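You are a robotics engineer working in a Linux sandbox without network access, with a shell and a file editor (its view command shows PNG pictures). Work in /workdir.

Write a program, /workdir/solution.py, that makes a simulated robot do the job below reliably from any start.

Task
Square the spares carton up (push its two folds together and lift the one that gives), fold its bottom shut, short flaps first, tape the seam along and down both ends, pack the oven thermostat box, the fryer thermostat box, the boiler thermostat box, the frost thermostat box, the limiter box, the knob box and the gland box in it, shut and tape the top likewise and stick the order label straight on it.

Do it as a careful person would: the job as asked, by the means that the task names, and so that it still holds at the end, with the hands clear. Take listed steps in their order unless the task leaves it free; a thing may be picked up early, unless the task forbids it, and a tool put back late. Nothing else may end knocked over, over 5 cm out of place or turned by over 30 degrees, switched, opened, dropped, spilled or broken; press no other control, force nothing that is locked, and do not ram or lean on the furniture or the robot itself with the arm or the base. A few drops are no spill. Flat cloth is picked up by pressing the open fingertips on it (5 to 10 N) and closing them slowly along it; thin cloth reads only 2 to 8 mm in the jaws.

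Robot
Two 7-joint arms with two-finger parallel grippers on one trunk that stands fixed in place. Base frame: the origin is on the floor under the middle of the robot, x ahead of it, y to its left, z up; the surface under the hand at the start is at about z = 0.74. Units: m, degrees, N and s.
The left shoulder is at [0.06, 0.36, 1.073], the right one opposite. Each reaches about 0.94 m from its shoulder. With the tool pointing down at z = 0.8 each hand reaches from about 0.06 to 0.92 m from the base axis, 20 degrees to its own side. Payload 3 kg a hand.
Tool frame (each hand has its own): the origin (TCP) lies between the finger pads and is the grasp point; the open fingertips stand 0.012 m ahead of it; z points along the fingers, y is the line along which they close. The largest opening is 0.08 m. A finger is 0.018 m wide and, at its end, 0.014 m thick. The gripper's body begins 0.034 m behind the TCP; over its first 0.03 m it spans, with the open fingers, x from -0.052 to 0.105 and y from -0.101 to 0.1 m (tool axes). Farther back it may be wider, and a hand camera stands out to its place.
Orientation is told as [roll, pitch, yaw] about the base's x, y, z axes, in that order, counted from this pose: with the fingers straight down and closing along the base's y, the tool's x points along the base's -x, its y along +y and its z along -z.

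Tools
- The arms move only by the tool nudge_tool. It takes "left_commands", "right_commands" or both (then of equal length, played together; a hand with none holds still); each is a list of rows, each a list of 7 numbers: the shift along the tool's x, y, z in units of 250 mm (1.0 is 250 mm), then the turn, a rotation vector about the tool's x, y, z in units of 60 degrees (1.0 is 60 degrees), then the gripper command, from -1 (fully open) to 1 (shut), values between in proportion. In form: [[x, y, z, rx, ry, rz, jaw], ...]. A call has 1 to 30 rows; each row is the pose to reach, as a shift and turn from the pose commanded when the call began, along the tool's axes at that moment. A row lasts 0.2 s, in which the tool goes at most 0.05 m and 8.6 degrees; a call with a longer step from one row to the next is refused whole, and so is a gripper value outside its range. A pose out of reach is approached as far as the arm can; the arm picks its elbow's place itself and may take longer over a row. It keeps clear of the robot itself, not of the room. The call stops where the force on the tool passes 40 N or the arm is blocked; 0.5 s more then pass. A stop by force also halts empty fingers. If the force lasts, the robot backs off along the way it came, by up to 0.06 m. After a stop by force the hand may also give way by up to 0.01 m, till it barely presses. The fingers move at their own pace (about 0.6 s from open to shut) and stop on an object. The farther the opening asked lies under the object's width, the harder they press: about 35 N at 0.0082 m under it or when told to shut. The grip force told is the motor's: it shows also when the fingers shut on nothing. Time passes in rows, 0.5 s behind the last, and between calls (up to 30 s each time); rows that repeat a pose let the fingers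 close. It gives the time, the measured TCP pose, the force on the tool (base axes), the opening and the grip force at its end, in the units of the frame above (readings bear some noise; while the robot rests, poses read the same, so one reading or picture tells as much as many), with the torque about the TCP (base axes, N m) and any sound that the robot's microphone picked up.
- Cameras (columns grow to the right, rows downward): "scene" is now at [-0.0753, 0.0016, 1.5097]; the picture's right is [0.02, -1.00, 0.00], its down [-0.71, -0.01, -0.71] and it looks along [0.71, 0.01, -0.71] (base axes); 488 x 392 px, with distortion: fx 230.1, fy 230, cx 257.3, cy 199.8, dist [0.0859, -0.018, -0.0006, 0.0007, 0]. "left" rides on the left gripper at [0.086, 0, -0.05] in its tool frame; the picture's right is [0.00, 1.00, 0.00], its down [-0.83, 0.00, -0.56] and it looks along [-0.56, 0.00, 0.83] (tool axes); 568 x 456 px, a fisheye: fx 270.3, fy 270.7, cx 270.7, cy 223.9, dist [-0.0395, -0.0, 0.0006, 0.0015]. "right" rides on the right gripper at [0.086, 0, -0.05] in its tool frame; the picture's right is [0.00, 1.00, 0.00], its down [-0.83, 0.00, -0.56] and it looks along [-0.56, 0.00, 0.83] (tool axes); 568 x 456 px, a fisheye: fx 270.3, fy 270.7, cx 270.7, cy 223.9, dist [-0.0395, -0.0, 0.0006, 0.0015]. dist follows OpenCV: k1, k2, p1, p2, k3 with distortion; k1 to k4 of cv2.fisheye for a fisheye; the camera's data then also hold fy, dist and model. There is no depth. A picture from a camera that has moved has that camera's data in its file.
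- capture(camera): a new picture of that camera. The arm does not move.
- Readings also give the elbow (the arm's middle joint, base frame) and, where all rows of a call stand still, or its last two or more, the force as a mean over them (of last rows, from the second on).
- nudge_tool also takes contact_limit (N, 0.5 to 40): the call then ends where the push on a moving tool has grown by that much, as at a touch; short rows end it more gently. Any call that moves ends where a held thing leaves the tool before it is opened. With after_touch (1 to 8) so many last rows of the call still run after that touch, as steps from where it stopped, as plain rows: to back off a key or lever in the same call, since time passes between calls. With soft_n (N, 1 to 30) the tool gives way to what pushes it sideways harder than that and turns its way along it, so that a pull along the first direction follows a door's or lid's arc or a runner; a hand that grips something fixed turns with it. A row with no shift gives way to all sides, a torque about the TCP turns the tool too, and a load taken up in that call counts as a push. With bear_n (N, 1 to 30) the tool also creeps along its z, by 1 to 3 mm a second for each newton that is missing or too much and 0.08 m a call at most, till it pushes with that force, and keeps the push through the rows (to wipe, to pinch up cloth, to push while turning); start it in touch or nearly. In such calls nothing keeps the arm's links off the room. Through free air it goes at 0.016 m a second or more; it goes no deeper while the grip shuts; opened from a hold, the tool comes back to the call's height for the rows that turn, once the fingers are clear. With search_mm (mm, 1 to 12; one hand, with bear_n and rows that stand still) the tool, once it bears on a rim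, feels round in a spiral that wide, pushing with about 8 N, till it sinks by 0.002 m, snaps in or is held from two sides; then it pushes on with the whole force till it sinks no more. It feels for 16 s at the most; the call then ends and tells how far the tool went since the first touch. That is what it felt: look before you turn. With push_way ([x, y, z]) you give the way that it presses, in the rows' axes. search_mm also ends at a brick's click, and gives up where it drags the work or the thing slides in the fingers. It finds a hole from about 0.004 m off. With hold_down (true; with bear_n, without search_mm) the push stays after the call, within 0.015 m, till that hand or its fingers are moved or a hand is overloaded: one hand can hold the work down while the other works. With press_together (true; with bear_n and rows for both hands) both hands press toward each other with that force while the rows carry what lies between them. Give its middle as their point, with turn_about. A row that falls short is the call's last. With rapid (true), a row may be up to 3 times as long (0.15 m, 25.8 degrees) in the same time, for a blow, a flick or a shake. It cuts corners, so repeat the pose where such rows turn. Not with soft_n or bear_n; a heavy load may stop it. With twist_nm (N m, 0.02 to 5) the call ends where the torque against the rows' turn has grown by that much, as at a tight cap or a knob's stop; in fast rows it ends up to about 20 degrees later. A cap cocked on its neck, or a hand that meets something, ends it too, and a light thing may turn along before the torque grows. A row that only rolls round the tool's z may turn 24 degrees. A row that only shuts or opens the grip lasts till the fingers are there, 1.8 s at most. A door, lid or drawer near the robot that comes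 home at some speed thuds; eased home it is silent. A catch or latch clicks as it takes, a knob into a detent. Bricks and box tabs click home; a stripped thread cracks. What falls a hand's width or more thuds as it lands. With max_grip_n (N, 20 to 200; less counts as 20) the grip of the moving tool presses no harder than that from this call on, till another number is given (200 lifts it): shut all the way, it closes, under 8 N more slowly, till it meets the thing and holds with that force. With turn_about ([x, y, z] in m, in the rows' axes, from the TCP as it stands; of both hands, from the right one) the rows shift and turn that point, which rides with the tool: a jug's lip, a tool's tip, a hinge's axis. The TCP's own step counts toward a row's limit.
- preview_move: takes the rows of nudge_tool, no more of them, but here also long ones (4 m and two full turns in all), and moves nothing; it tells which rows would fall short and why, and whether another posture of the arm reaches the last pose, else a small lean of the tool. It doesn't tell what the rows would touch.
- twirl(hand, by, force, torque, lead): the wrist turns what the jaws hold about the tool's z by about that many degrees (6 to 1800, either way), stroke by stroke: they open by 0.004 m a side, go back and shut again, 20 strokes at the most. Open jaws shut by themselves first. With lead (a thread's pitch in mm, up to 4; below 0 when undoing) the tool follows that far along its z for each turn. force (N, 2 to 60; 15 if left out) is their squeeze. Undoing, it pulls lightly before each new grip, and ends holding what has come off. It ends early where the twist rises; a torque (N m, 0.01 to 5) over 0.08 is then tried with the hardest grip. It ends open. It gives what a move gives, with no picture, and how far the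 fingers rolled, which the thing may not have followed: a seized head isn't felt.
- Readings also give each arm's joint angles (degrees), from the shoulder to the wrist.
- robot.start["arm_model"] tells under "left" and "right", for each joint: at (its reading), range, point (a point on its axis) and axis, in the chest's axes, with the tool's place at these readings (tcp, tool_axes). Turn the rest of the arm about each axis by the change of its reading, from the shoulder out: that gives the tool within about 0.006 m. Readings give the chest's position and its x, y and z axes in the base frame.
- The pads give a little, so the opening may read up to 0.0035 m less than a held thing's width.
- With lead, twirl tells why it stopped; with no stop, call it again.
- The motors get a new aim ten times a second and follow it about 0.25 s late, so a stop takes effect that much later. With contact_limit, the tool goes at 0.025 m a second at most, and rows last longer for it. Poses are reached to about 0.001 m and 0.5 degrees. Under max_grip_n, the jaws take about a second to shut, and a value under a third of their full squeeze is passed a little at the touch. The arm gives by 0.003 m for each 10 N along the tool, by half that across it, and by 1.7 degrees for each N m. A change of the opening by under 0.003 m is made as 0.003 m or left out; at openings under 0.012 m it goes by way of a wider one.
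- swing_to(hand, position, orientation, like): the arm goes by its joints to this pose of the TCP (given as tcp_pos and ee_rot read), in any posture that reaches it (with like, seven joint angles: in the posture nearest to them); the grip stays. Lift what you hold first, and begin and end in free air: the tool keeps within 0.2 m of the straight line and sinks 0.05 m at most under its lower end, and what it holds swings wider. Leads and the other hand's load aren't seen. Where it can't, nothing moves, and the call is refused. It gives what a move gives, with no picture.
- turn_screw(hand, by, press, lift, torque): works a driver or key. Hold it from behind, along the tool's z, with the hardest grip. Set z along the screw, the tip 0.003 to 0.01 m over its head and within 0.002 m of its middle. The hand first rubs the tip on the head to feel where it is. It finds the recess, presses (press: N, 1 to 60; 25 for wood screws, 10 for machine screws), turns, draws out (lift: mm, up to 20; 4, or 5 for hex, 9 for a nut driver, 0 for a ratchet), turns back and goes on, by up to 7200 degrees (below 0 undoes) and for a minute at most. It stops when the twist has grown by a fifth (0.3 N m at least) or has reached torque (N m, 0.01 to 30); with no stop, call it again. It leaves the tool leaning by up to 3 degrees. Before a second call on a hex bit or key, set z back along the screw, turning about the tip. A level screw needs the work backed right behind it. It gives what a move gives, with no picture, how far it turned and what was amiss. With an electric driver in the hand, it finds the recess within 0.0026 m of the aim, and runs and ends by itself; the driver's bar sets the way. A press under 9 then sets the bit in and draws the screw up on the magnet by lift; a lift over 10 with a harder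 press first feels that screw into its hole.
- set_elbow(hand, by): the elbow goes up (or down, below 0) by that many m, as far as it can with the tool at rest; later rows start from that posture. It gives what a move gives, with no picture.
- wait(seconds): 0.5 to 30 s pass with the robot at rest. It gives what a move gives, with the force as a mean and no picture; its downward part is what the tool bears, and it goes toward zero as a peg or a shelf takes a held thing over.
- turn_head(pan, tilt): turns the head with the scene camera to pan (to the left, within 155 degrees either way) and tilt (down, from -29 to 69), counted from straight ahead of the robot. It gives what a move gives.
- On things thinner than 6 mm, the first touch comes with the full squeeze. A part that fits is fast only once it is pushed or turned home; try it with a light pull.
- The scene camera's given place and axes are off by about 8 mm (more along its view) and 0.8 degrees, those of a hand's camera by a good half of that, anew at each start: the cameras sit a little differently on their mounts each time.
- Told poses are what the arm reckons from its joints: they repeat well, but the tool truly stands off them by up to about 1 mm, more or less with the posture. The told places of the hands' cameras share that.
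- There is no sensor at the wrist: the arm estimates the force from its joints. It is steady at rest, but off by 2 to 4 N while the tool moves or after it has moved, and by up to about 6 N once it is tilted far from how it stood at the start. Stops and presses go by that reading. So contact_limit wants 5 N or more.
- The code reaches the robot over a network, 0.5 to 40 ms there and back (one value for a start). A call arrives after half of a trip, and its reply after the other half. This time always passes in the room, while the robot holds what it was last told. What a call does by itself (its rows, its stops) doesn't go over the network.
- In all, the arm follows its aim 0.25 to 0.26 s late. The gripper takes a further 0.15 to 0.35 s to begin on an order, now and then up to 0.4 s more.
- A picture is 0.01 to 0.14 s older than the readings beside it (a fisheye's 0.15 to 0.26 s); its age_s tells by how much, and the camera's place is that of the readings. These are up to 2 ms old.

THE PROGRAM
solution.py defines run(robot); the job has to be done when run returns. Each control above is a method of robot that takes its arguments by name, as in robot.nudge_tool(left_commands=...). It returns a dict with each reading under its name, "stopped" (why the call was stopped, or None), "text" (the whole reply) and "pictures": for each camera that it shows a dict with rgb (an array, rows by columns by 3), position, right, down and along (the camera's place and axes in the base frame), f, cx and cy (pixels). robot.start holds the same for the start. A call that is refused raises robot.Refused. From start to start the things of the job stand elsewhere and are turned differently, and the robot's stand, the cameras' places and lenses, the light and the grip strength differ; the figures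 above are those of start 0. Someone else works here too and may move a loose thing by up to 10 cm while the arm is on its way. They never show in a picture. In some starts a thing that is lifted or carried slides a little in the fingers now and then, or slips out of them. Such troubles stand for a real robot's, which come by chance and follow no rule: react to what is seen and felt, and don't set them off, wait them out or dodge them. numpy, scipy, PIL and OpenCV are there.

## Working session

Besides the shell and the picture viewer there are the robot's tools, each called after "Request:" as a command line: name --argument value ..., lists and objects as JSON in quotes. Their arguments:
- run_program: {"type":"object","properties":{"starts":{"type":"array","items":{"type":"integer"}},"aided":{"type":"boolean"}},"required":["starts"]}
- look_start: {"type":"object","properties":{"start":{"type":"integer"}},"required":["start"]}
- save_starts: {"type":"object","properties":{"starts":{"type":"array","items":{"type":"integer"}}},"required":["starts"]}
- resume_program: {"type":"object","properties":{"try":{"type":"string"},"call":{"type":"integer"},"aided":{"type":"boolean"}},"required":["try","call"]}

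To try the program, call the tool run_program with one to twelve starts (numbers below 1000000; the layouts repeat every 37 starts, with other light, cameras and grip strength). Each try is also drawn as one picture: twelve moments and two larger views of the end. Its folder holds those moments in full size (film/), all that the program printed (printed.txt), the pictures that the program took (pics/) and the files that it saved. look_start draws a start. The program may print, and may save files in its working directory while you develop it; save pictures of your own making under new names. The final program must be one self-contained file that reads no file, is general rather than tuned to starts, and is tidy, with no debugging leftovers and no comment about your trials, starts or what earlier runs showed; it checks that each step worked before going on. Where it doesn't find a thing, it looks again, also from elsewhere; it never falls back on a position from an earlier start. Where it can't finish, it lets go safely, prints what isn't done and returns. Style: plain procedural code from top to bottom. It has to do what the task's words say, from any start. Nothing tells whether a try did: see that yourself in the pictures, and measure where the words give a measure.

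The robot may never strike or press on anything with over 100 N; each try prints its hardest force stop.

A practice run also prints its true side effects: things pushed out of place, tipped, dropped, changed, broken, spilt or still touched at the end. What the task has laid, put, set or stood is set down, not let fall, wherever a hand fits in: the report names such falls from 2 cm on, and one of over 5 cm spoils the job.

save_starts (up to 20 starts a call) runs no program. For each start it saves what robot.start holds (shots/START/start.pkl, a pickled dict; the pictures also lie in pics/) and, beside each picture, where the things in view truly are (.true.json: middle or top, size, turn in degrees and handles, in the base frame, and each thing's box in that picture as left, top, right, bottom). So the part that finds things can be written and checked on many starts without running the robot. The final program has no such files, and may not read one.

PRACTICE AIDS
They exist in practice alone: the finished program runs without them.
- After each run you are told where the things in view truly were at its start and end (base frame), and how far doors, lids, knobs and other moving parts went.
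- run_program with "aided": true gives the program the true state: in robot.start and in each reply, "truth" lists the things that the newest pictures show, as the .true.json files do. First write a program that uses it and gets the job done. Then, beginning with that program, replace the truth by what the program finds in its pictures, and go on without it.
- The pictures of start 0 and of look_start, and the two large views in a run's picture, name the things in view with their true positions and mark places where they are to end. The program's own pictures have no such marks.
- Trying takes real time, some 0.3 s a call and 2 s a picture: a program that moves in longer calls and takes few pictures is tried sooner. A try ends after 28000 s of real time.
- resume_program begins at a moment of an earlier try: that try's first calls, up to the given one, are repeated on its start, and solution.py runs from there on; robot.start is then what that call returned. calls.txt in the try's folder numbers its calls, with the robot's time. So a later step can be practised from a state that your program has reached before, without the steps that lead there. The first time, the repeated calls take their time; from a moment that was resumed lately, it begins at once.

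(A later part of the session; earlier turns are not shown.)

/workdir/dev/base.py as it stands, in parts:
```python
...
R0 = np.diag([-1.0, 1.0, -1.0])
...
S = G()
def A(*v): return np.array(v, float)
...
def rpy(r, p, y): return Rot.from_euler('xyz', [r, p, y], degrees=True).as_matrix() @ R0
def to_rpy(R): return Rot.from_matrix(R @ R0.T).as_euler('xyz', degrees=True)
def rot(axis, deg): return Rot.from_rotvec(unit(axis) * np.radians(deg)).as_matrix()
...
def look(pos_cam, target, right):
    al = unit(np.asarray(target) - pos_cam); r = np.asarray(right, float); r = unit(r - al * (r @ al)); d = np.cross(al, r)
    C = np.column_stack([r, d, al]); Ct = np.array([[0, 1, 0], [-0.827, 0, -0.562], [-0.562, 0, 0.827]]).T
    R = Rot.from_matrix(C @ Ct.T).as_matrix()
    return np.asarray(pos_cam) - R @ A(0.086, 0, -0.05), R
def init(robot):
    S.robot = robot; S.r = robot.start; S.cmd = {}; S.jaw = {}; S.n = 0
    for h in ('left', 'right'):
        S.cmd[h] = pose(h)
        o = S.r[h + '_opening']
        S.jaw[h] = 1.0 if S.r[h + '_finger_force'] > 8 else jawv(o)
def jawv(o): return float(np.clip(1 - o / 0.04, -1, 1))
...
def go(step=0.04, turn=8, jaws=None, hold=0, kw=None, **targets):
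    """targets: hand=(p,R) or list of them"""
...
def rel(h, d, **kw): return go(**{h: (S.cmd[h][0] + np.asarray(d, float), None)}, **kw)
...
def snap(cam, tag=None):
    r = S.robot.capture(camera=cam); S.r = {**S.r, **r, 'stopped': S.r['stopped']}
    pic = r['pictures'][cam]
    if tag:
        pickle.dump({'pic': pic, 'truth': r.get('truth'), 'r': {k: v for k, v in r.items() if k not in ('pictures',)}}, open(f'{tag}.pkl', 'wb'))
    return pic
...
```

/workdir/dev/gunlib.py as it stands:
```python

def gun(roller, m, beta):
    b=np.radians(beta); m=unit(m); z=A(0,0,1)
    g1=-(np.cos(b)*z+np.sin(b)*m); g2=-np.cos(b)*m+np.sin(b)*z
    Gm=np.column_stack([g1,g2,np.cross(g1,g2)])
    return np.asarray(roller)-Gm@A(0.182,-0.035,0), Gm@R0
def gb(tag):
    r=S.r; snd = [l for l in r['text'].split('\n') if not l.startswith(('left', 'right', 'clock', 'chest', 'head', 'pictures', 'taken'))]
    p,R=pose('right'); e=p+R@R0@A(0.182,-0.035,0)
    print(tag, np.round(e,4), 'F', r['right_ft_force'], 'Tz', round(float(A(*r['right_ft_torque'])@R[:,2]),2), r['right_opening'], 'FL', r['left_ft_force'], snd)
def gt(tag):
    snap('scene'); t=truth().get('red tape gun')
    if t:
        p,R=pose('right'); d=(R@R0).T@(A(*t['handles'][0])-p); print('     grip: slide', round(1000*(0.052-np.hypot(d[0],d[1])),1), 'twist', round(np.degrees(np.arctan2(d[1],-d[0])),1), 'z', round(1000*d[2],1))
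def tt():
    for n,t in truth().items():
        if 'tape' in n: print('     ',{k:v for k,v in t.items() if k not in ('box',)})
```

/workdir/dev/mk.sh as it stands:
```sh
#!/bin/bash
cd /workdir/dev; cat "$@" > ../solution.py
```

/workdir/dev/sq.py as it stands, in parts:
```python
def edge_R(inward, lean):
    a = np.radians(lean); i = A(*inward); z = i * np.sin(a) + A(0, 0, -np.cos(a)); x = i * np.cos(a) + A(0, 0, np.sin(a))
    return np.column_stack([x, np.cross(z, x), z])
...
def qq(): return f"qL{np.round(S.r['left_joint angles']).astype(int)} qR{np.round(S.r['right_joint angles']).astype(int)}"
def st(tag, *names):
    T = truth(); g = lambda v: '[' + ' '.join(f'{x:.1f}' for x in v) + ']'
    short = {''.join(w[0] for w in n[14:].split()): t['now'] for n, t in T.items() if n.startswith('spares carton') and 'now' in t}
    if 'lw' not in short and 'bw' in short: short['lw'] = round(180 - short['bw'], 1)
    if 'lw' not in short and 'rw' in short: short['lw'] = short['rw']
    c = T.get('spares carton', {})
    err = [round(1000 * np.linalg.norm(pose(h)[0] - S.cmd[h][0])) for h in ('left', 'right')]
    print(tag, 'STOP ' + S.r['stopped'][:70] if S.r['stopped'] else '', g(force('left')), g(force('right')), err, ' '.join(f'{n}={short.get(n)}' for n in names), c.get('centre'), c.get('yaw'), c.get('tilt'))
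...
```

Request:
resume_program --try "035_start5" --call 117 --aided true

```text
start 5: the program ran to its end; ended at 239 s after 28 calls; force stops 0; side effects: sp gun is still touched; picture: runs/038_start5/film.png
truly, at the start (base frame, m): spares carton middle [0.635, 0.07, 0.742], turned -90.0 degrees; oven thermostat box middle [0.53, 0.245, 0.76], turned -113.0 degrees; spares carton inside top [0.59, 0.07, 0.828], turned -90.0 degrees; fryer thermostat box middle [0.645, 0.265, 0.76], turned -93.0 degrees; boiler thermostat box middle [0.841, 0.105, 0.76], turned 126.0 degrees; frost thermostat box middle [0.593, 0.42, 0.76], turned 90.0 degrees; limiter box middle [0.909, 0.337, 0.758], turned 97.0 degrees; knob box middle [0.897, 0.27, 0.761], turned -177.0 degrees; gland box middle [0.822, 0.192, 0.755], turned 82.0 degrees; order label middle [0.675, -0.485, 0.815], turned -90.0 degrees; spares carton back bottom flap middle [0.541, -0.1, 0.752], turned to 0.0 degrees (shut 90.0, open 0.0); spares carton back wall middle [0.635, -0.1, 0.752], turned to 178.0 degrees (shut 90.0, open 0.0); spares carton front bottom flap middle [0.541, 0.07, 0.742], turned to 0.0 degrees (shut 90.0, open 0.0); spares carton back top flap middle [0.729, -0.1, 0.752], turned to 0.0 degrees (shut 90.0, open 0.0); red tape gun middle [0.654, -0.325, 0.769], turned 0.0 degrees; spares carton left bottom flap middle [0.545, 0.105, 0.749], turned to 0.0 degrees (shut 90.0, open 0.0)
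truly, at the end (base frame, m): oven thermostat box middle [0.53, 0.245, 0.76], turned -113.0 degrees; spares carton inside top [0.595, 0.027, 0.921], turned -1.0 degrees; fryer thermostat box middle [0.645, 0.265, 0.76], turned -93.0 degrees; boiler thermostat box middle [0.841, 0.105, 0.76], turned 126.0 degrees; frost thermostat box middle [0.593, 0.42, 0.76], turned 90.0 degrees; limiter box middle [0.909, 0.337, 0.758], turned 97.0 degrees; knob box middle [0.897, 0.27, 0.761], turned -177.0 degrees; gland box middle [0.822, 0.192, 0.755], turned 82.0 degrees; order label middle [0.675, -0.485, 0.815], turned -90.0 degrees; red tape gun middle [0.724, 0.026, 1.089], turned 0.0 degrees; spares carton right bottom flap middle [0.674, 0.025, 0.923], turned to 90.0 degrees (shut 90.0, open 0.0); spares carton right wall middle [0.718, 0.024, 0.876], turned to 89.7 degrees (shut 90.0, open 0.0); spares carton back bottom flap middle [0.597, 0.071, 0.927], turned to 90.3 degrees (shut 90.0, open 0.0); spares carton back wall middle [0.598, 0.114, 0.876], turned to 90.3 degrees (shut 90.0, open 0.0); spares carton front bottom flap middle [0.594, -0.016, 0.927], turned to 90.3 degrees (shut 90.0, open 0.0); spares carton right top flap middle [0.718, 0.024, 0.786], turned to -0.0 degrees (shut 90.0, open 0.0)
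truly, parts that move: spares carton back bottom flap turns from 90 (shut) to 0 (open) degrees: 0 at the start, 0 to 90.3 on the way, 90.3 at the end; spares carton back wall turns from 90 (shut) to 0 (open) degrees: 178 at the start, 90.3 to 178 on the way, 90.3 at the end; spares carton front bottom flap turns from 90 (shut) to 0 (open) degrees: 0 at the start, 0 to 90.3 on the way, 90.3 at the end; spares carton back top flap turns from 90 (shut) to 0 (open) degrees: 0 at the start, 0 to 0 on the way, 0 at the end; spares carton left bottom flap turns from 90 (shut) to 0 (open) degrees: 0 at the start, 0 to 90 on the way, 90 at the end; spares carton left wall turns from 90 (shut) to 0 (open) degrees: 89.7 at the start, 89.7 to 89.7 on the way, 89.7 at the end; spares carton left top flap turns from 90 (shut) to 0 (open) degrees: 0 at the start, 0 to 0 on the way, 0 at the end; spares carton right bottom flap turns from 90 (shut) to 0 (open) degrees: 90 at the start, 90 to 90 on the way, 90 at the end
     grip: slide 0.9 twist 1.2 z 2.0
down [0.7465 0.026  0.8783] F [-5.6, 0.2, -6.3] Tz 0.28 0.0218 FL [-3.2, -1.7, 14.2] []
in0.003 [0.732  0.0264 0.8782] F [-4.6, 0.3, -6.2] Tz 0.36 0.0218 FL [-3.1, -1.7, 14.2] []
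in-0.003 [0.7293 0.0265 0.8782] F [-2.1, 1.2, -6.7] Tz -0.26 0.0218 FL [-3.2, -1.7, 14.3] []
up0.035 [0.7294 0.0269 0.8948] F [-2.3, -0.4, -6.9] Tz -0.34 0.0218 FL [-3.5, -1.7, 14.5] []
up0.015 [0.7293 0.0266 0.9148] F [-2.3, 1.1, -7.3] Tz -0.18 0.0218 FL [-3.4, -1.6, 14.4] []
up0.0 [0.7284 0.0267 0.9294] F [-2.7, -0.2, -5.6] Tz -0.16 0.0218 FL [-3.4, -1.8, 14.2] []
up-0.02 [0.7257 0.0268 0.9502] F [-5.3, -0.9, -7.2] Tz 0.11 0.0218 FL [-3.2, -1.5, 14.1] []
up-0.035 [0.7258 0.0268 0.965 ] F [-5.0, -0.5, -5.8] Tz 0.25 0.0218 FL [-3.3, -1.8, 14.3] []
     grip: slide 1.1 twist 1.1 z 1.9
arc-0.005,0.034 [0.7122 0.0272 0.9635] F [-4.6, 0.5, -7.2] Tz 0.21 0.0218 FL [-3.1, -1.7, 14.2] []
arc-0.02,0.024 [0.6979 0.0271 0.9538] F [-5.1, 0.6, -5.8] Tz 0.38 0.0218 FL [-3.1, -1.7, 14.2] []
arc-0.025,0.014 [0.6918 0.0272 0.9445] F [-4.9, 1.2, -7.3] Tz 0.36 0.0218 FL [-2.7, -1.9, 13.9] []
arc-0.025,0.009 [0.6928 0.027  0.9424] F [-5.1, -0.2, 2.1] Tz 0.35 0.0218 FL [-2.6, -2.1, 13.9] ['heard: rip']
top0.003 [0.7177 0.0276 0.9396] F [-3.3, 0.5, -2.8] Tz -0.16 0.0218 FL [-2.9, -1.9, 14.2] []
top0.022 [0.6972 0.0269 0.9424] F [-3.2, 0.4, 3.7] Tz 0.15 0.0218 FL [-2.5, -2.0, 13.9] []
     grip: slide 0.9 twist 0.0 z 1.2
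up  [-0.7 -2.9 0.3] [-3.2 0.5 4.3] [1, 3] lw=89.7 lbf=90.0 rbf=None fbf=90.3 bbf=90.2 [0.593, -0.059, 0.876] -1.0 90
 [0.6974 0.0271 0.9424] F [-3.2, 0.5, 4.3] Tz 0.19 0.0218 FL [-0.7, -2.9, 0.3] []
up  [-1.4 -2.1 -0.6] [-3.2 0.3 4.3] [1, 3] lw=89.7 lbf=90.0 rbf=90.0 fbf=90.3 bbf=90.2 [0.593, -0.059, 0.876] -1.0 90
 [0.6974 0.0271 0.9424] F [-3.2, 0.3, 4.3] Tz 0.17 0.0218 FL [-1.4, -2.1, -0.6] []
up  [-2.9 -2.2 -0.6] [-3.5 0.4 4.4] [2, 3] lw=89.7 lbf=90.0 rbf=90.0 fbf=90.3 bbf=90.2 [0.593, -0.059, 0.876] -1.0 90
 [0.6971 0.0271 0.9424] F [-3.5, 0.4, 4.4] Tz 0.2 0.0218 FL [-2.9, -2.2, -0.6] []
```

```bash
cd /workdir; python3 dev/lp.py 1.8 2 l-2: l:100,100,470,400
```

```text
/workdir/runs/038_start5/ 2 (540, 1332, 3)
```

View /workdir/view/a.png

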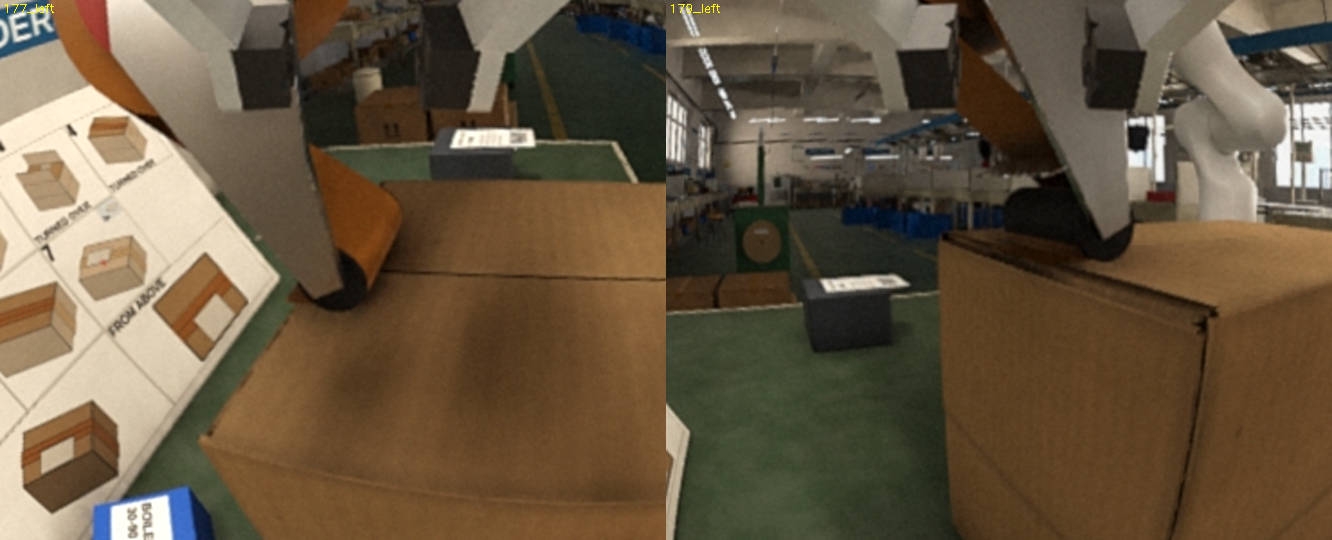

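```bash
cd /workdir/dev
cat > t2.py <<'E'
ALL = ('lw', 'lbf', 'rbf', 'fbf', 'bbf')
def run(robot):
    init(robot); D = rpy(0, 0, 0); S.jaw['right'] = 1; m = A(-1, 0, 0); S.cmd['left'] = (S.cmd['left'][0] - 0.006 * Z, D); S.jaw['left'] = jawv(0.026)
    X, Y, T = 0.719, 0.0258, 0.9305; r = 0.012
    def G(x, z, b): return gun(A(x, Y, z), m, b)
    go(right=[G(X + 0.03, 1.0, 3), G(X + 0.03, T - 0.055, 3)], step=0.02, hold=1); gb('down')
    for d in (-0.003, -0.006, -0.009, -0.013, -0.02):
        go(right=G(X + r + d, T - 0.055, 3), step=0.003, hold=2); gb(f'in{d}')
    gt('')
    for z in (0.035, 0.015, 0.0, -0.007, -0.013):
        go(right=G(X + r - 0.02, T - z, 3), step=0.005, hold=2); gb(f'up{z}')
    gt('')
    for x in (0.01, 0.04, 0.07):
        go(right=G(X - x, T + 0.0095, 10), step=0.005, hold=2); gb(f'top{x}')
    gt('')
    for dz in (0.008, 0.05):
        rel('left', (0, 0, dz), step=0.005, hold=2); snap('scene'); st('up', *ALL)
    go(left=(A(0.45, 0.25, 1.05), D))
    go(left=look(A(0.68, 0.17, 1.02), A(0.70, 0.028, 0.94), A(1, 0, 0))); snap('left')
    go(left=look(A(0.8, 0.17, 0.95), A(0.72, 0.028, 0.93), A(1, -0.5, 0))); snap('left')
    go(right=G(X - 0.07, T + 0.03, 10), step=0.003, hold=2); gb(f'lift'); snap('left'); st('lift', *ALL)
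E
./mk.sh base.py sq.py gunlib.py t2.py
```

```text
(no output)
```

Request:
resume_program --try "035_start5" --call 117 --aided true

```text
start 5: the program ran to its end; ended at 238 s after 28 calls; force stops 0; side effects: sp gun is still touched; picture: runs/039_start5/film.png
truly, at the start (base frame, m): spares carton middle [0.635, 0.07, 0.742], turned -90.0 degrees; oven thermostat box middle [0.53, 0.245, 0.76], turned -113.0 degrees; spares carton inside top [0.59, 0.07, 0.828], turned -90.0 degrees; fryer thermostat box middle [0.645, 0.265, 0.76], turned -93.0 degrees; boiler thermostat box middle [0.841, 0.105, 0.76], turned 126.0 degrees; frost thermostat box middle [0.593, 0.42, 0.76], turned 90.0 degrees; limiter box middle [0.909, 0.337, 0.758], turned 97.0 degrees; knob box middle [0.897, 0.27, 0.761], turned -177.0 degrees; gland box middle [0.822, 0.192, 0.755], turned 82.0 degrees; order label middle [0.675, -0.485, 0.815], turned -90.0 degrees; spares carton back bottom flap middle [0.541, -0.1, 0.752], turned to 0.0 degrees (shut 90.0, open 0.0); spares carton back wall middle [0.635, -0.1, 0.752], turned to 178.0 degrees (shut 90.0, open 0.0); spares carton front bottom flap middle [0.541, 0.07, 0.742], turned to 0.0 degrees (shut 90.0, open 0.0); spares carton back top flap middle [0.729, -0.1, 0.752], turned to 0.0 degrees (shut 90.0, open 0.0); red tape gun middle [0.654, -0.325, 0.769], turned 0.0 degrees; spares carton left bottom flap middle [0.545, 0.105, 0.749], turned to 0.0 degrees (shut 90.0, open 0.0)
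truly, at the end (base frame, m): oven thermostat box middle [0.53, 0.245, 0.76], turned -113.0 degrees; spares carton inside top [0.595, 0.028, 0.921], turned -1.0 degrees; fryer thermostat box middle [0.645, 0.265, 0.76], turned -93.0 degrees; boiler thermostat box middle [0.841, 0.105, 0.76], turned 126.0 degrees; frost thermostat box middle [0.593, 0.42, 0.76], turned 90.0 degrees; limiter box middle [0.909, 0.337, 0.758], turned 97.0 degrees; knob box middle [0.897, 0.27, 0.761], turned -177.0 degrees; gland box middle [0.822, 0.192, 0.755], turned 82.0 degrees; order label middle [0.675, -0.485, 0.815], turned -90.0 degrees; red tape gun middle [0.676, 0.025, 1.105], turned -3.0 degrees; spares carton right bottom flap middle [0.674, 0.026, 0.923], turned to 90.0 degrees (shut 90.0, open 0.0); spares carton right wall middle [0.718, 0.025, 0.876], turned to 89.7 degrees (shut 90.0, open 0.0); spares carton back bottom flap middle [0.597, 0.072, 0.927], turned to 90.3 degrees (shut 90.0, open 0.0); spares carton back wall middle [0.598, 0.115, 0.876], turned to 90.3 degrees (shut 90.0, open 0.0); spares carton front bottom flap middle [0.594, -0.016, 0.927], turned to 90.3 degrees (shut 90.0, open 0.0); spares carton right top flap middle [0.718, 0.025, 0.786], turned to -0.0 degrees (shut 90.0, open 0.0)
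truly, parts that move: spares carton back bottom flap turns from 90 (shut) to 0 (open) degrees: 0 at the start, 0 to 90.3 on the way, 90.3 at the end; spares carton back wall turns from 90 (shut) to 0 (open) degrees: 178 at the start, 90.3 to 178 on the way, 90.3 at the end; spares carton front bottom flap turns from 90 (shut) to 0 (open) degrees: 0 at the start, 0 to 90.3 on the way, 90.3 at the end; spares carton back top flap turns from 90 (shut) to 0 (open) degrees: 0 at the start, 0 to 0 on the way, 0 at the end; spares carton left bottom flap turns from 90 (shut) to 0 (open) degrees: 0 at the start, 0 to 90 on the way, 90 at the end; spares carton left wall turns from 90 (shut) to 0 (open) degrees: 89.7 at the start, 89.7 to 89.7 on the way, 89.7 at the end; spares carton left top flap turns from 90 (shut) to 0 (open) degrees: 0 at the start, 0 to 0 on the way, 0 at the end; spares carton right bottom flap turns from 90 (shut) to 0 (open) degrees: 90 at the start, 90 to 90 on the way, 90 at the end
down [0.7465 0.0256 0.8752] F [-5.7, 0.7, -5.8] Tz 0.43 0.0218 FL [-2.2, -1.0, 13.8] []
in-0.003 [0.7294 0.0258 0.8743] F [-2.0, 0.1, -6.4] Tz -0.17 0.0218 FL [-2.5, -1.0, 14.0] []
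in-0.006 [0.7288 0.0257 0.875 ] F [-0.4, -0.1, -5.9] Tz -0.51 0.0218 FL [-2.9, -1.0, 14.0] []
in-0.009 [0.7258 0.0256 0.8757] F [0.1, -0.1, -6.4] Tz -0.6 0.0222 FL [-3.1, -1.0, 14.1] []
in-0.013 [0.7225 0.0259 0.8756] F [-0.4, -0.8, -6.3] Tz -0.71 0.0226 FL [-2.7, -0.9, 14.0] []
in-0.02 [0.7159 0.0261 0.8758] F [0.4, 0.8, -6.0] Tz -0.81 0.0229 FL [-3.2, -1.0, 14.3] []
     grip: slide 2.4 twist -3.5 z 1.4
up0.035 [0.7148 0.0258 0.8947] F [-0.8, -0.4, -6.4] Tz -0.55 0.0233 FL [-3.7, -0.9, 14.4] ['heard: rip']
up0.015 [0.7145 0.0255 0.9153] F [-1.0, -0.1, -6.4] Tz -0.48 0.0233 FL [-4.2, -0.8, 14.4] ['heard: rip']
up0.0 [0.7144 0.0257 0.93  ] F [-0.5, -0.6, -6.3] Tz -0.52 0.0233 FL [-2.9, -1.1, 14.0] []
up-0.007 [0.711  0.0261 0.9384] F [-2.6, -0.3, -1.4] Tz -0.06 0.0229 FL [-2.3, -1.4, 13.7] ['heard: rip']
up-0.013 [0.7084 0.0263 0.9441] F [-5.9, 1.1, -3.2] Tz 0.43 0.0218 FL [-2.2, -1.3, 13.7] []
     grip: slide 2.4 twist 0.9 z 2.0
top0.01 [0.707  0.0269 0.944 ] F [-4.8, 1.3, 2.5] Tz 0.22 0.0218 FL [-1.6, -1.3, 13.5] []
top0.04 [0.6786 0.026  0.944 ] F [-3.1, 0.7, 2.8] Tz 0.03 0.0218 FL [-1.8, -1.4, 13.5] ['heard: rip']
top0.07 [0.649  0.0263 0.9439] F [-4.3, 0.2, 2.8] Tz 0.04 0.0218 FL [-1.7, -1.6, 13.5] ['heard: rip']
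     grip: slide 2.5 twist 0.7 z 1.1
up  [-0.9 -1.1 -0.7] [-4.5 0.3 3.3] [1, 4] lw=89.7 lbf=90.0 rbf=None fbf=90.3 bbf=90.3 [0.593, -0.059, 0.876] -1.0 90
up  [-1.7 -2.1 -2.3] [-4.5 0.2 3.5] [2, 4] lw=89.7 lbf=90.0 rbf=90.0 fbf=90.3 bbf=90.3 [0.593, -0.059, 0.876] -1.0 90
lift [0.6479 0.0262 0.9603] F [-5.1, 1.1, -6.5] Tz 0.14 0.0218 FL [-4.2, -2.7, -2.0] []
lift  [-4.2 -2.7 -2.0] [-5.1 1.1 -6.5] [2, 1] lw=89.7 lbf=None rbf=90.0 fbf=90.3 bbf=90.3 None None None
```

```bash
cd /workdir; python3 dev/lp.py 1.5 3 l-3: l:100,100,470,400
```

```text
/workdir/runs/039_start5/ 3 (450, 1665, 3)
```

View /workdir/view/a.png

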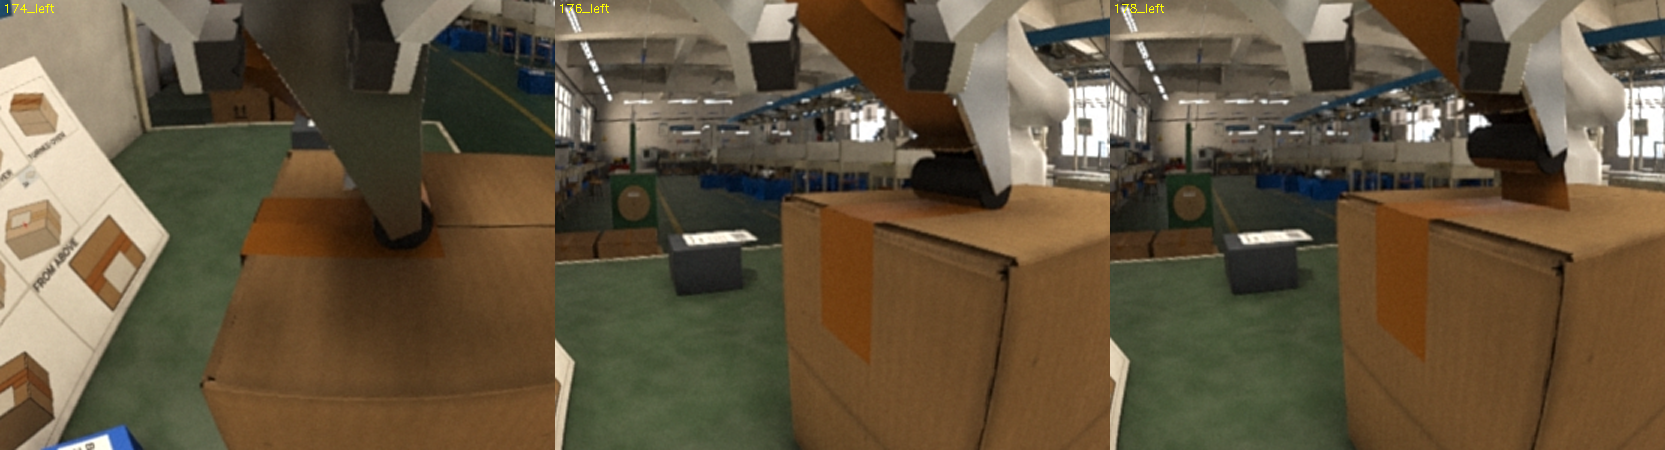

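```bash
cd /workdir/dev
grep -n "" ../runs/039_start5/calls.txt | tail -12 | tr '\n' ';'
cat > t3.py <<'E'
ALL = ('lw', 'lbf', 'rbf', 'fbf', 'bbf')
def run(robot):
    init(robot); D = rpy(0, 0, 0); S.jaw['right'] = 1; m = A(-1, 0, 0)
    X, Y, T = 0.719, 0.0258, 0.9305; r = 0.0135; N = X - 0.248
    def G(x, z, b): return gun(A(x, Y + 0.03 * (X - x) * 0.7, z), m, b)
    S.cmd['right'] = G(X - 0.07, T + 0.0095, 10)
    hold = lambda z: (A(0.56, Y + 0.056, T + z) - edge_R((0, -1, 0), 58) @ A(-0.009, 0, 0.012), edge_R((0, -1, 0), 58))
    go(left=[(A(0.48, 0.2, 1.03), D), hold(0.05)], jaws={'left': -1}); go(left=hold(-0.008), step=0.008, hold=1); gb('hold')
    go(right=G(N + 0.004, T + 0.0095, 10), step=0.012, hold=2); gb('top')
    go(right=G(N + 0.002, T + 0.014, 10), step=0.012); go(right=G(N, T + 0.013, 70), hold=1); gb('turned'); print(qq())
    go(right=[G(N - 0.005, T + 0.008, 70), G(N - 0.006, T - 0.005, 70)], step=0.004, hold=2); gb('edge')
    for z in (0.02, 0.035, 0.055):
        go(right=G(N - r + 0.008, T - z, 70), step=0.005, hold=2); gb(f'dn{z}')
    gt('')
    for b, d in ((60, 0.0), (50, 0.004), (40, 0.008), (30, 0.012), (20, 0.016), (10, 0.02)):
        go(right=G(N - r - d, T - 0.055, b), step=0.005, turn=4, hold=2); gb(f'b{b}'); snap('scene')
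    go(right=G(N - 0.06, T - 0.04, 10), step=0.005, hold=2); gb('away'); gt(''); st('end', *ALL)
E
./mk.sh base.py sq.py gunlib.py t3.py
```

```text
134:134 223.3 s capture;135:135 224.7 s nudge_tool;136:136 224.7 s capture;137:137 227.6 s nudge_tool;138:138 227.7 s capture;139:139 229.4 s nudge_tool;140:140 232.7 s nudge_tool;141:141 232.7 s capture;142:142 235.2 s nudge_tool;143:143 235.2 s capture;144:144 237.6 s nudge_tool;145:145 237.6 s capture;
```

Request:
resume_program --try "039_start5" --call 138 --aided true

```text
start 5: the program ran to its end; ended at 265 s after 24 calls; force stops 0; side effects: sp carton back bottom is still touched; sp gun is still touched; picture: runs/040_start5/film.png
truly, at the start (base frame, m): spares carton middle [0.635, 0.07, 0.742], turned -90.0 degrees; oven thermostat box middle [0.53, 0.245, 0.76], turned -113.0 degrees; spares carton inside top [0.59, 0.07, 0.828], turned -90.0 degrees; fryer thermostat box middle [0.645, 0.265, 0.76], turned -93.0 degrees; boiler thermostat box middle [0.841, 0.105, 0.76], turned 126.0 degrees; frost thermostat box middle [0.593, 0.42, 0.76], turned 90.0 degrees; limiter box middle [0.909, 0.337, 0.758], turned 97.0 degrees; knob box middle [0.897, 0.27, 0.761], turned -177.0 degrees; gland box middle [0.822, 0.192, 0.755], turned 82.0 degrees; order label middle [0.675, -0.485, 0.815], turned -90.0 degrees; spares carton back bottom flap middle [0.541, -0.1, 0.752], turned to 0.0 degrees (shut 90.0, open 0.0); spares carton back wall middle [0.635, -0.1, 0.752], turned to 178.0 degrees (shut 90.0, open 0.0); spares carton front bottom flap middle [0.541, 0.07, 0.742], turned to 0.0 degrees (shut 90.0, open 0.0); spares carton back top flap middle [0.729, -0.1, 0.752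], turned to 0.0 degrees (shut 90.0, open 0.0); red tape gun middle [0.654, -0.325, 0.769], turned 0.0 degrees; spares carton left bottom flap middle [0.545, 0.105, 0.749], turned to 0.0 degrees (shut 90.0, open 0.0)
truly, at the end (base frame, m): spares carton middle [0.593, -0.06, 0.876], turned -1.0 degrees; oven thermostat box middle [0.53, 0.245, 0.76], turned -113.0 degrees; spares carton inside top [0.595, 0.026, 0.921], turned -1.0 degrees; fryer thermostat box middle [0.645, 0.265, 0.76], turned -93.0 degrees; frost thermostat box middle [0.593, 0.42, 0.76], turned 90.0 degrees; limiter box middle [0.909, 0.337, 0.758], turned 97.0 degrees; knob box middle [0.897, 0.27, 0.761], turned -177.0 degrees; gland box middle [0.822, 0.192, 0.755], turned 82.0 degrees; order label middle [0.675, -0.485, 0.815], turned -90.0 degrees; spares carton back bottom flap middle [0.597, 0.07, 0.927], turned to 90.3 degrees (shut 90.0, open 0.0); red tape gun middle [0.438, 0.029, 1.034], turned -7.0 degrees; spares carton left bottom flap middle [0.517, 0.028, 0.923], turned to 90.0 degrees (shut 90.0, open 0.0); spares carton back wall middle [0.598, 0.113, 0.876], turned to 90.3 degrees (shut 90.0, open 0.0); spares carton front bottom flap middle [0.594, -0.017, 0.927], turned to 90.2 degrees (shut 90.0, open 0.0); spares carton left wall middle [0.474, 0.03, 0.876], turned to 89.7 degrees (shut 90.0, open 0.0); spares carton right bottom flap middle [0.674, 0.025, 0.923], turned to 90.0 degrees (shut 90.0, open 0.0)
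truly, parts that move: spares carton back bottom flap turns from 90 (shut) to 0 (open) degrees: 0 at the start, 0 to 90.3 on the way, 90.3 at the end; spares carton back wall turns from 90 (shut) to 0 (open) degrees: 178 at the start, 90.3 to 178 on the way, 90.3 at the end; spares carton front bottom flap turns from 90 (shut) to 0 (open) degrees: 0 at the start, 0 to 90.3 on the way, 90.2 at the end; spares carton back top flap turns from 90 (shut) to 0 (open) degrees: 0 at the start, 0 to 0 on the way, 0 at the end; spares carton left bottom flap turns from 90 (shut) to 0 (open) degrees: 0 at the start, 0 to 90 on the way, 90 at the end; spares carton left wall turns from 90 (shut) to 0 (open) degrees: 89.7 at the start, 89.7 to 89.7 on the way, 89.7 at the end; spares carton left top flap turns from 90 (shut) to 0 (open) degrees: 0 at the start, 0 to 0 on the way, 0 at the end; spares carton right bottom flap turns from 90 (shut) to 0 (open) degrees: 90 at the start, 90 to 90 on the way, 90 at the end
hold [0.6475 0.0264 0.944 ] F [-4.2, 0.9, 3.6] Tz 0.07 0.0218 FL [-3.8, -2.2, 14.8] []
top [0.4677 0.0302 0.9403] F [-8.3, 0.6, -2.4] Tz 0.78 0.0218 FL [-3.6, -2.3, 14.8] ['heard: rip, rip, rip']
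turned [0.4696 0.0295 0.9444] F [-3.7, 0.6, -7.6] Tz 0.41 0.0244 FL [-3.6, -3.0, 13.1] ['heard: rip']
qL[ 23  15  -7 128  82  58  44] qR[ -4 -20  46 163 131  80 -37]
edge [0.4632 0.0301 0.9265] F [-5.8, 0.7, -6.5] Tz 0.34 0.0244 FL [-3.6, -3.0, 13.4] []
dn0.02 [0.4636 0.0296 0.9111] F [-4.3, -0.5, -7.5] Tz 0.53 0.0244 FL [-3.5, -2.7, 13.9] []
dn0.035 [0.4634 0.0298 0.8964] F [-4.9, 0.9, -7.2] Tz 0.48 0.0244 FL [-2.7, -3.6, 14.1] []
dn0.055 [0.4626 0.0296 0.8759] F [-4.8, 0.2, -6.4] Tz 0.44 0.0244 FL [-2.3, -3.4, 14.5] []
     grip: slide 4.1 twist 8.5 z 0.6
b60 [0.4555 0.0302 0.8771] F [-6.1, 0.2, -7.6] Tz 0.43 0.0241 FL [-3.0, -3.5, 15.1] []
b50 [0.452  0.0304 0.8771] F [-4.8, 0.4, -6.7] Tz 0.51 0.0233 FL [-3.2, -3.3, 14.9] []
b40 [0.4474 0.03   0.8765] F [-5.1, -0.1, -7.5] Tz 0.34 0.0226 FL [-2.2, -2.1, 15.1] []
b30 [0.4437 0.0311 0.8766] F [-4.7, -0.1, -6.9] Tz 0.43 0.0222 FL [-2.7, -2.8, 15.5] []
b20 [0.436  0.0314 0.8778] F [-9.9, -0.3, -1.8] Tz 0.86 0.0222 FL [-2.8, -2.5, 14.8] []
b10 [0.4297 0.0338 0.8828] F [-15.4, 0.9, 11.3] Tz 0.83 0.0229 FL [-2.5, -2.6, 14.4] []
away [0.4087 0.0309 0.8919] F [-3.8, 0.5, -7.3] Tz 0.24 0.0218 FL [-3.0, -1.4, 14.9] []
     grip: slide 5.6 twist 0.9 z 0.4
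end  [-3.0 -1.4 14.9] [-3.8 0.5 -7.3] [6, 2] lw=89.7 lbf=90.0 rbf=90.0 fbf=90.2 bbf=90.3 [0.593, -0.06, 0.876] -1.0 90
```

```bash
cd /workdir; python3 dev/lp.py 2.5 4 s-8: s:190,130,330,270
```

```text
/workdir/runs/040_start5/ 8 (700, 1400, 3)
```

View /workdir/view/a.png

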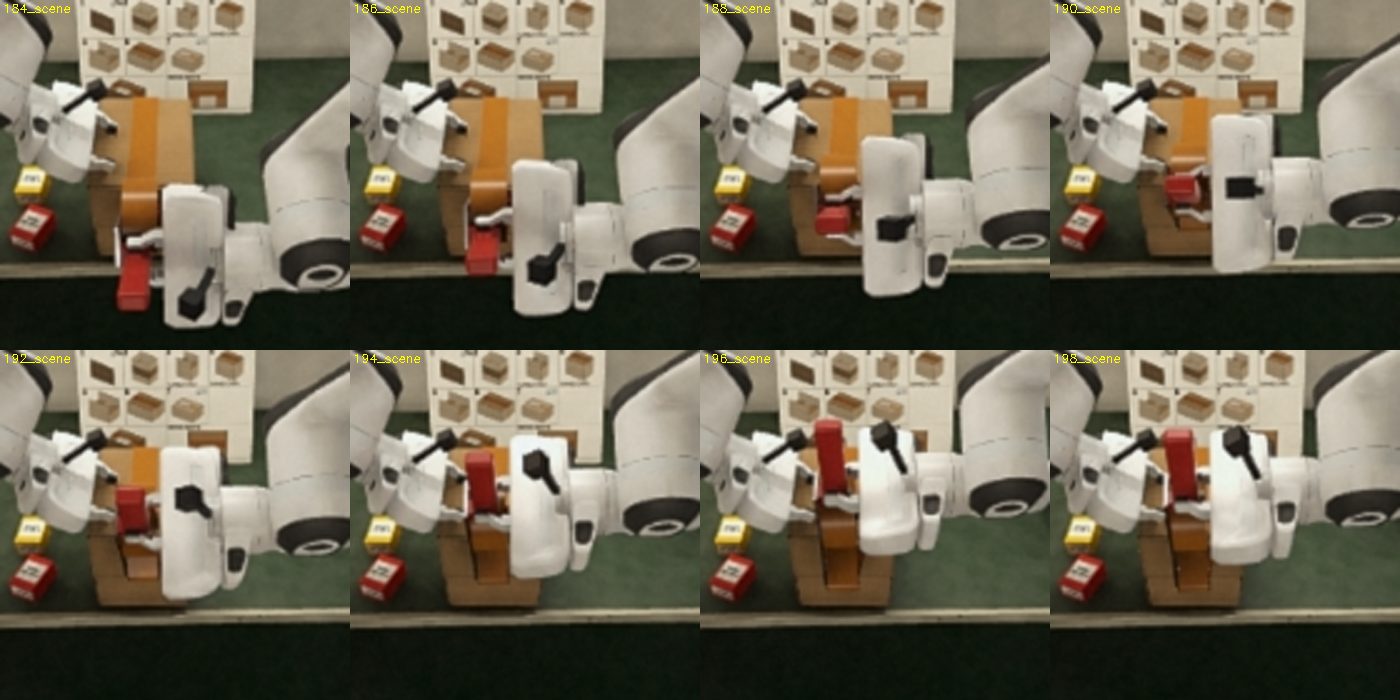

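```bash
cd /workdir/dev
cat > t3.py <<'E'
ALL = ('lw', 'lbf', 'rbf', 'fbf', 'bbf')
def run(robot):
    init(robot); D = rpy(0, 0, 0); S.jaw['right'] = 1; m = A(-1, 0, 0)
    X, Y, T = 0.719, 0.0258, 0.9305; r = 0.0125; N = X - 0.248
    def G(x, z, b, sag=0):
        p, R = gun(A(x, Y + 0.03 * (X - x) * 0.7, z), m, b); return p + 0.003 * (R @ R0)[:, 0] * -1, R @ rot(Z, -sag)
    def sag(): return max(0, (S.r['right_opening'] - 0.0218) / 0.0003)
    S.cmd['right'] = gun(A(X - 0.07, Y, T + 0.0095), m, 10)
    print(to_rpy(G(N, T, 70, 10)[1]), to_rpy(G(N, T, 80, 0)[1]))
    hold = lambda z: (A(0.56, Y + 0.056, T + z) - edge_R((0, -1, 0), 58) @ A(-0.009, 0, 0.012), edge_R((0, -1, 0), 58))
    go(left=[(A(0.48, 0.2, 1.03), D), hold(0.05)], jaws={'left': -1}); go(left=hold(-0.008), step=0.008, hold=1); gb('hold')
    go(right=G(N + 0.008, T + 0.008, 10), step=0.012, hold=2); gb('top')
    go(right=[G(N - 0.005, T + 0.014, 10), G(N - 0.022, T + 0.012, 10)], step=0.012); go(right=[G(N - 0.025, T + 0.008, 50, 4), G(N - 0.025, T, 101, 9)], hold=2); gb('turned'); print(qq()); gt('')
    s = sag(); print(s)
    go(right=G(N - 0.025, T - 0.008, 101, s), step=0.004, hold=2); gb('edge')
    for d in (0.001, 0.005):
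        go(right=G(N - r + d, T - 0.008, 101, s), step=0.003, hold=2); gb(f'in{d}')
    gt('')
    for z in (0.02, 0.035, 0.055):
        go(right=G(N - r + 0.005, T - z, 101, s), step=0.005, hold=2); gb(f'dn{z}')
    gt('')
    for b, s, d in ((80, 9, 0.002), (60, 7, 0.002), (50, 5, 0.001), (40, 3, 0.001), (33, 2, 0.003), (27, 2, 0.006)):
        go(right=G(N - r - d, T - 0.055, b, s), step=0.005, turn=4, hold=2); gb(f'b{b}')
    go(right=G(N - 0.06, T - 0.055, 27), step=0.005, hold=2); gb('away'); gt(''); st('end', *ALL)
E
./mk.sh base.py sq.py gunlib.py t3.py; python3 - <<'E'
exec(open('/workdir/dev/base.py').read()); exec(open('/workdir/dev/gunlib.py').read()); Z=A(0,0,1)
print(np.round(gun(Z,A(-1,0,0),70)[1]@rot(Z,-10)-gun(Z,A(-1,0,0),80)[1],2))
E
```

```text
[[-0.  0.  0.]
 [ 0.  0.  0.]
 [ 0.  0.  0.]]
```

Request:
resume_program --try "039_start5" --call 138 --aided true

```text
start 5: the program ran to its end; ended at 272 s after 22 calls; force stops 0; side effects: sp carton back bottom is still touched; sp gun is still touched; picture: runs/041_start5/film.png
truly, at the start (base frame, m): spares carton middle [0.635, 0.07, 0.742], turned -90.0 degrees; oven thermostat box middle [0.53, 0.245, 0.76], turned -113.0 degrees; spares carton inside top [0.59, 0.07, 0.828], turned -90.0 degrees; fryer thermostat box middle [0.645, 0.265, 0.76], turned -93.0 degrees; boiler thermostat box middle [0.841, 0.105, 0.76], turned 126.0 degrees; frost thermostat box middle [0.593, 0.42, 0.76], turned 90.0 degrees; limiter box middle [0.909, 0.337, 0.758], turned 97.0 degrees; knob box middle [0.897, 0.27, 0.761], turned -177.0 degrees; gland box middle [0.822, 0.192, 0.755], turned 82.0 degrees; order label middle [0.675, -0.485, 0.815], turned -90.0 degrees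; spares carton back bottom flap middle [0.541, -0.1, 0.752], turned to 0.0 degrees (shut 90.0, open 0.0); spares carton back wall middle [0.635, -0.1, 0.752], turned to 178.0 degrees (shut 90.0, open 0.0); spares carton front bottom flap middle [0.541, 0.07, 0.742], turned to 0.0 degrees (shut 90.0, open 0.0); spares carton back top flap middle [0.729, -0.1, 0.752], turned to 0.0 degrees (shut 90.0, open 0.0); red tape gun middle [0.654, -0.325, 0.769], turned 0.0 degrees; spares carton left bottom flap middle [0.545, 0.105, 0.749], turned to 0.0 degrees (shut 90.0, open 0.0)
truly, at the end (base frame, m): spares carton middle [0.602, -0.059, 0.876], turned 0.0 degrees; oven thermostat box middle [0.53, 0.245, 0.76], turned -113.0 degrees; spares carton inside top [0.602, 0.028, 0.921], turned 0.0 degrees; fryer thermostat box middle [0.645, 0.265, 0.76], turned -93.0 degrees; frost thermostat box middle [0.593, 0.42, 0.76], turned 90.0 degrees; limiter box middle [0.909, 0.337, 0.758], turned 97.0 degrees; knob box middle [0.897, 0.27, 0.761], turned -177.0 degrees; order label middle [0.675, -0.485, 0.815], turned -90.0 degrees; spares carton back bottom flap middle [0.603, 0.072, 0.927], turned to 90.3 degrees (shut 90.0, open 0.0); red tape gun middle [0.393, 0.032, 1.026], turned 0.0 degrees; spares carton left bottom flap middle [0.524, 0.028, 0.923], turned to 90.0 degrees (shut 90.0, open 0.0); spares carton back wall middle [0.603, 0.115, 0.876], turned to 90.3 degrees (shut 90.0, open 0.0); spares carton front bottom flap middle [0.602, -0.016, 0.927], turned to 90.2 degrees (shut 90.0, open 0.0); spares carton left wall middle [0.481, 0.028, 0.876], turned to 89.7 degrees (shut 90.0, open 0.0); spares carton right wall middle [0.724, 0.028, 0.876], turned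 to 89.7 degrees (shut 90.0, open 0.0); spares carton left top flap middle [0.481, 0.028, 0.786], turned to 0.0 degrees (shut 90.0, open 0.0)
truly, parts that move: spares carton back bottom flap turns from 90 (shut) to 0 (open) degrees: 0 at the start, 0 to 90.3 on the way, 90.3 at the end; spares carton back wall turns from 90 (shut) to 0 (open) degrees: 178 at the start, 90.3 to 178 on the way, 90.3 at the end; spares carton front bottom flap turns from 90 (shut) to 0 (open) degrees: 0 at the start, 0 to 90.3 on the way, 90.2 at the end; spares carton back top flap turns from 90 (shut) to 0 (open) degrees: 0 at the start, 0 to 0 on the way, 0 at the end; spares carton left bottom flap turns from 90 (shut) to 0 (open) degrees: 0 at the start, 0 to 90 on the way, 90 at the end; spares carton left wall turns from 90 (shut) to 0 (open) degrees: 89.7 at the start, 89.7 to 89.7 on the way, 89.7 at the end; spares carton left top flap turns from 90 (shut) to 0 (open) degrees: 0 at the start, 0 to 0 on the way, 0 at the end; spares carton right wall turns from 90 (shut) to 0 (open) degrees: 89.7 at the start, 89.7 to 89.7 on the way, 89.7 at the end
[90. 10.  0.] [90. 10.  0.]
hold [0.6475 0.0264 0.944 ] F [-4.2, 0.9, 3.6] Tz 0.07 0.0218 FL [-3.8, -2.2, 14.8] []
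top [0.477  0.0307 0.9437] F [-3.8, -0.1, 1.5] Tz 0.09 0.0218 FL [-3.9, -1.6, 15.2] ['heard: rip, rip, rip']
turned [0.4393 0.0323 0.9576] F [-5.2, 0.8, -6.9] Tz 0.2 0.0218 FL [-2.8, -1.1, 14.0] []
qL[ 23  15  -7 128  82  58  44] qR[ -14   10   56  164  131   77 -106]
     grip: slide 2.1 twist -0.9 z 0.9
0
edge [0.4411 0.032  0.9227] F [-5.1, 0.4, -6.8] Tz 0.44 0.0218 FL [-2.8, -1.4, 15.2] []
in0.001 [0.4552 0.0312 0.9221] F [-5.5, 0.6, -6.7] Tz 0.51 0.0218 FL [-2.8, -1.1, 14.4] []
in0.005 [0.457  0.0323 0.9227] F [-10.1, 0.9, -4.9] Tz 0.21 0.0218 FL [-2.5, -1.1, 14.1] ['heard: rip']
     grip: slide 2.3 twist -0.8 z 0.6
dn0.02 [0.457  0.0312 0.9108] F [-9.7, -0.6, -5.4] Tz 0.31 0.0218 FL [-2.5, -1.0, 14.0] []
dn0.035 [0.4572 0.0318 0.8956] F [-10.3, 0.6, -6.1] Tz 0.18 0.0218 FL [-3.6, -0.8, 14.2] ['heard: rip']
dn0.055 [0.4576 0.0316 0.8758] F [-7.8, 0.3, -6.7] Tz 0.45 0.0218 FL [-3.7, -0.6, 14.1] ['heard: rip']
     grip: slide 1.8 twist -0.1 z 1.3
b80 [0.4588 0.0321 0.9043] F [-7.8, -0.2, -7.4] Tz 0.54 0.0218 FL [-2.0, -0.9, 15.0] ['heard: rip']
b60 [0.4639 0.0316 0.8938] F [-7.9, 1.3, -6.3] Tz 0.74 0.0222 FL [-1.2, -1.0, 15.2] []
b50 [0.4647 0.0323 0.8891] F [-5.1, 0.3, -7.3] Tz 0.59 0.0222 FL [-0.5, 0.0, 15.6] ['heard: rip']
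b40 [0.4628 0.0312 0.8838] F [-5.2, 0.5, -7.2] Tz 0.52 0.0222 FL [-0.9, 0.6, 15.3] []
b33 [0.4577 0.0313 0.8811] F [-4.7, -0.1, -6.2] Tz 0.37 0.0222 FL [-1.0, 0.0, 15.4] []
b27 [0.4555 0.0317 0.881 ] F [-4.4, 0.4, -6.1] Tz 0.18 0.0222 FL [-0.9, 0.1, 15.4] []
away [0.4085 0.032  0.8797] F [-4.6, 0.6, -6.5] Tz 0.28 0.0222 FL [-1.1, -1.2, 15.4] []
     grip: slide 3.0 twist 1.5 z 0.5
end  [-1.1 -1.2 15.4] [-4.6 0.6 -6.5] [6, 2] lw=89.7 lbf=90.0 rbf=None fbf=90.2 bbf=90.3 [0.602, -0.059, 0.876] 0.0 90
```

```bash
cd /workdir; python3 dev/lp.py 2.5 4 s-4: s:190,130,330,300
```

```text
/workdir/runs/041_start5/ 4 (425, 1400, 3)
```

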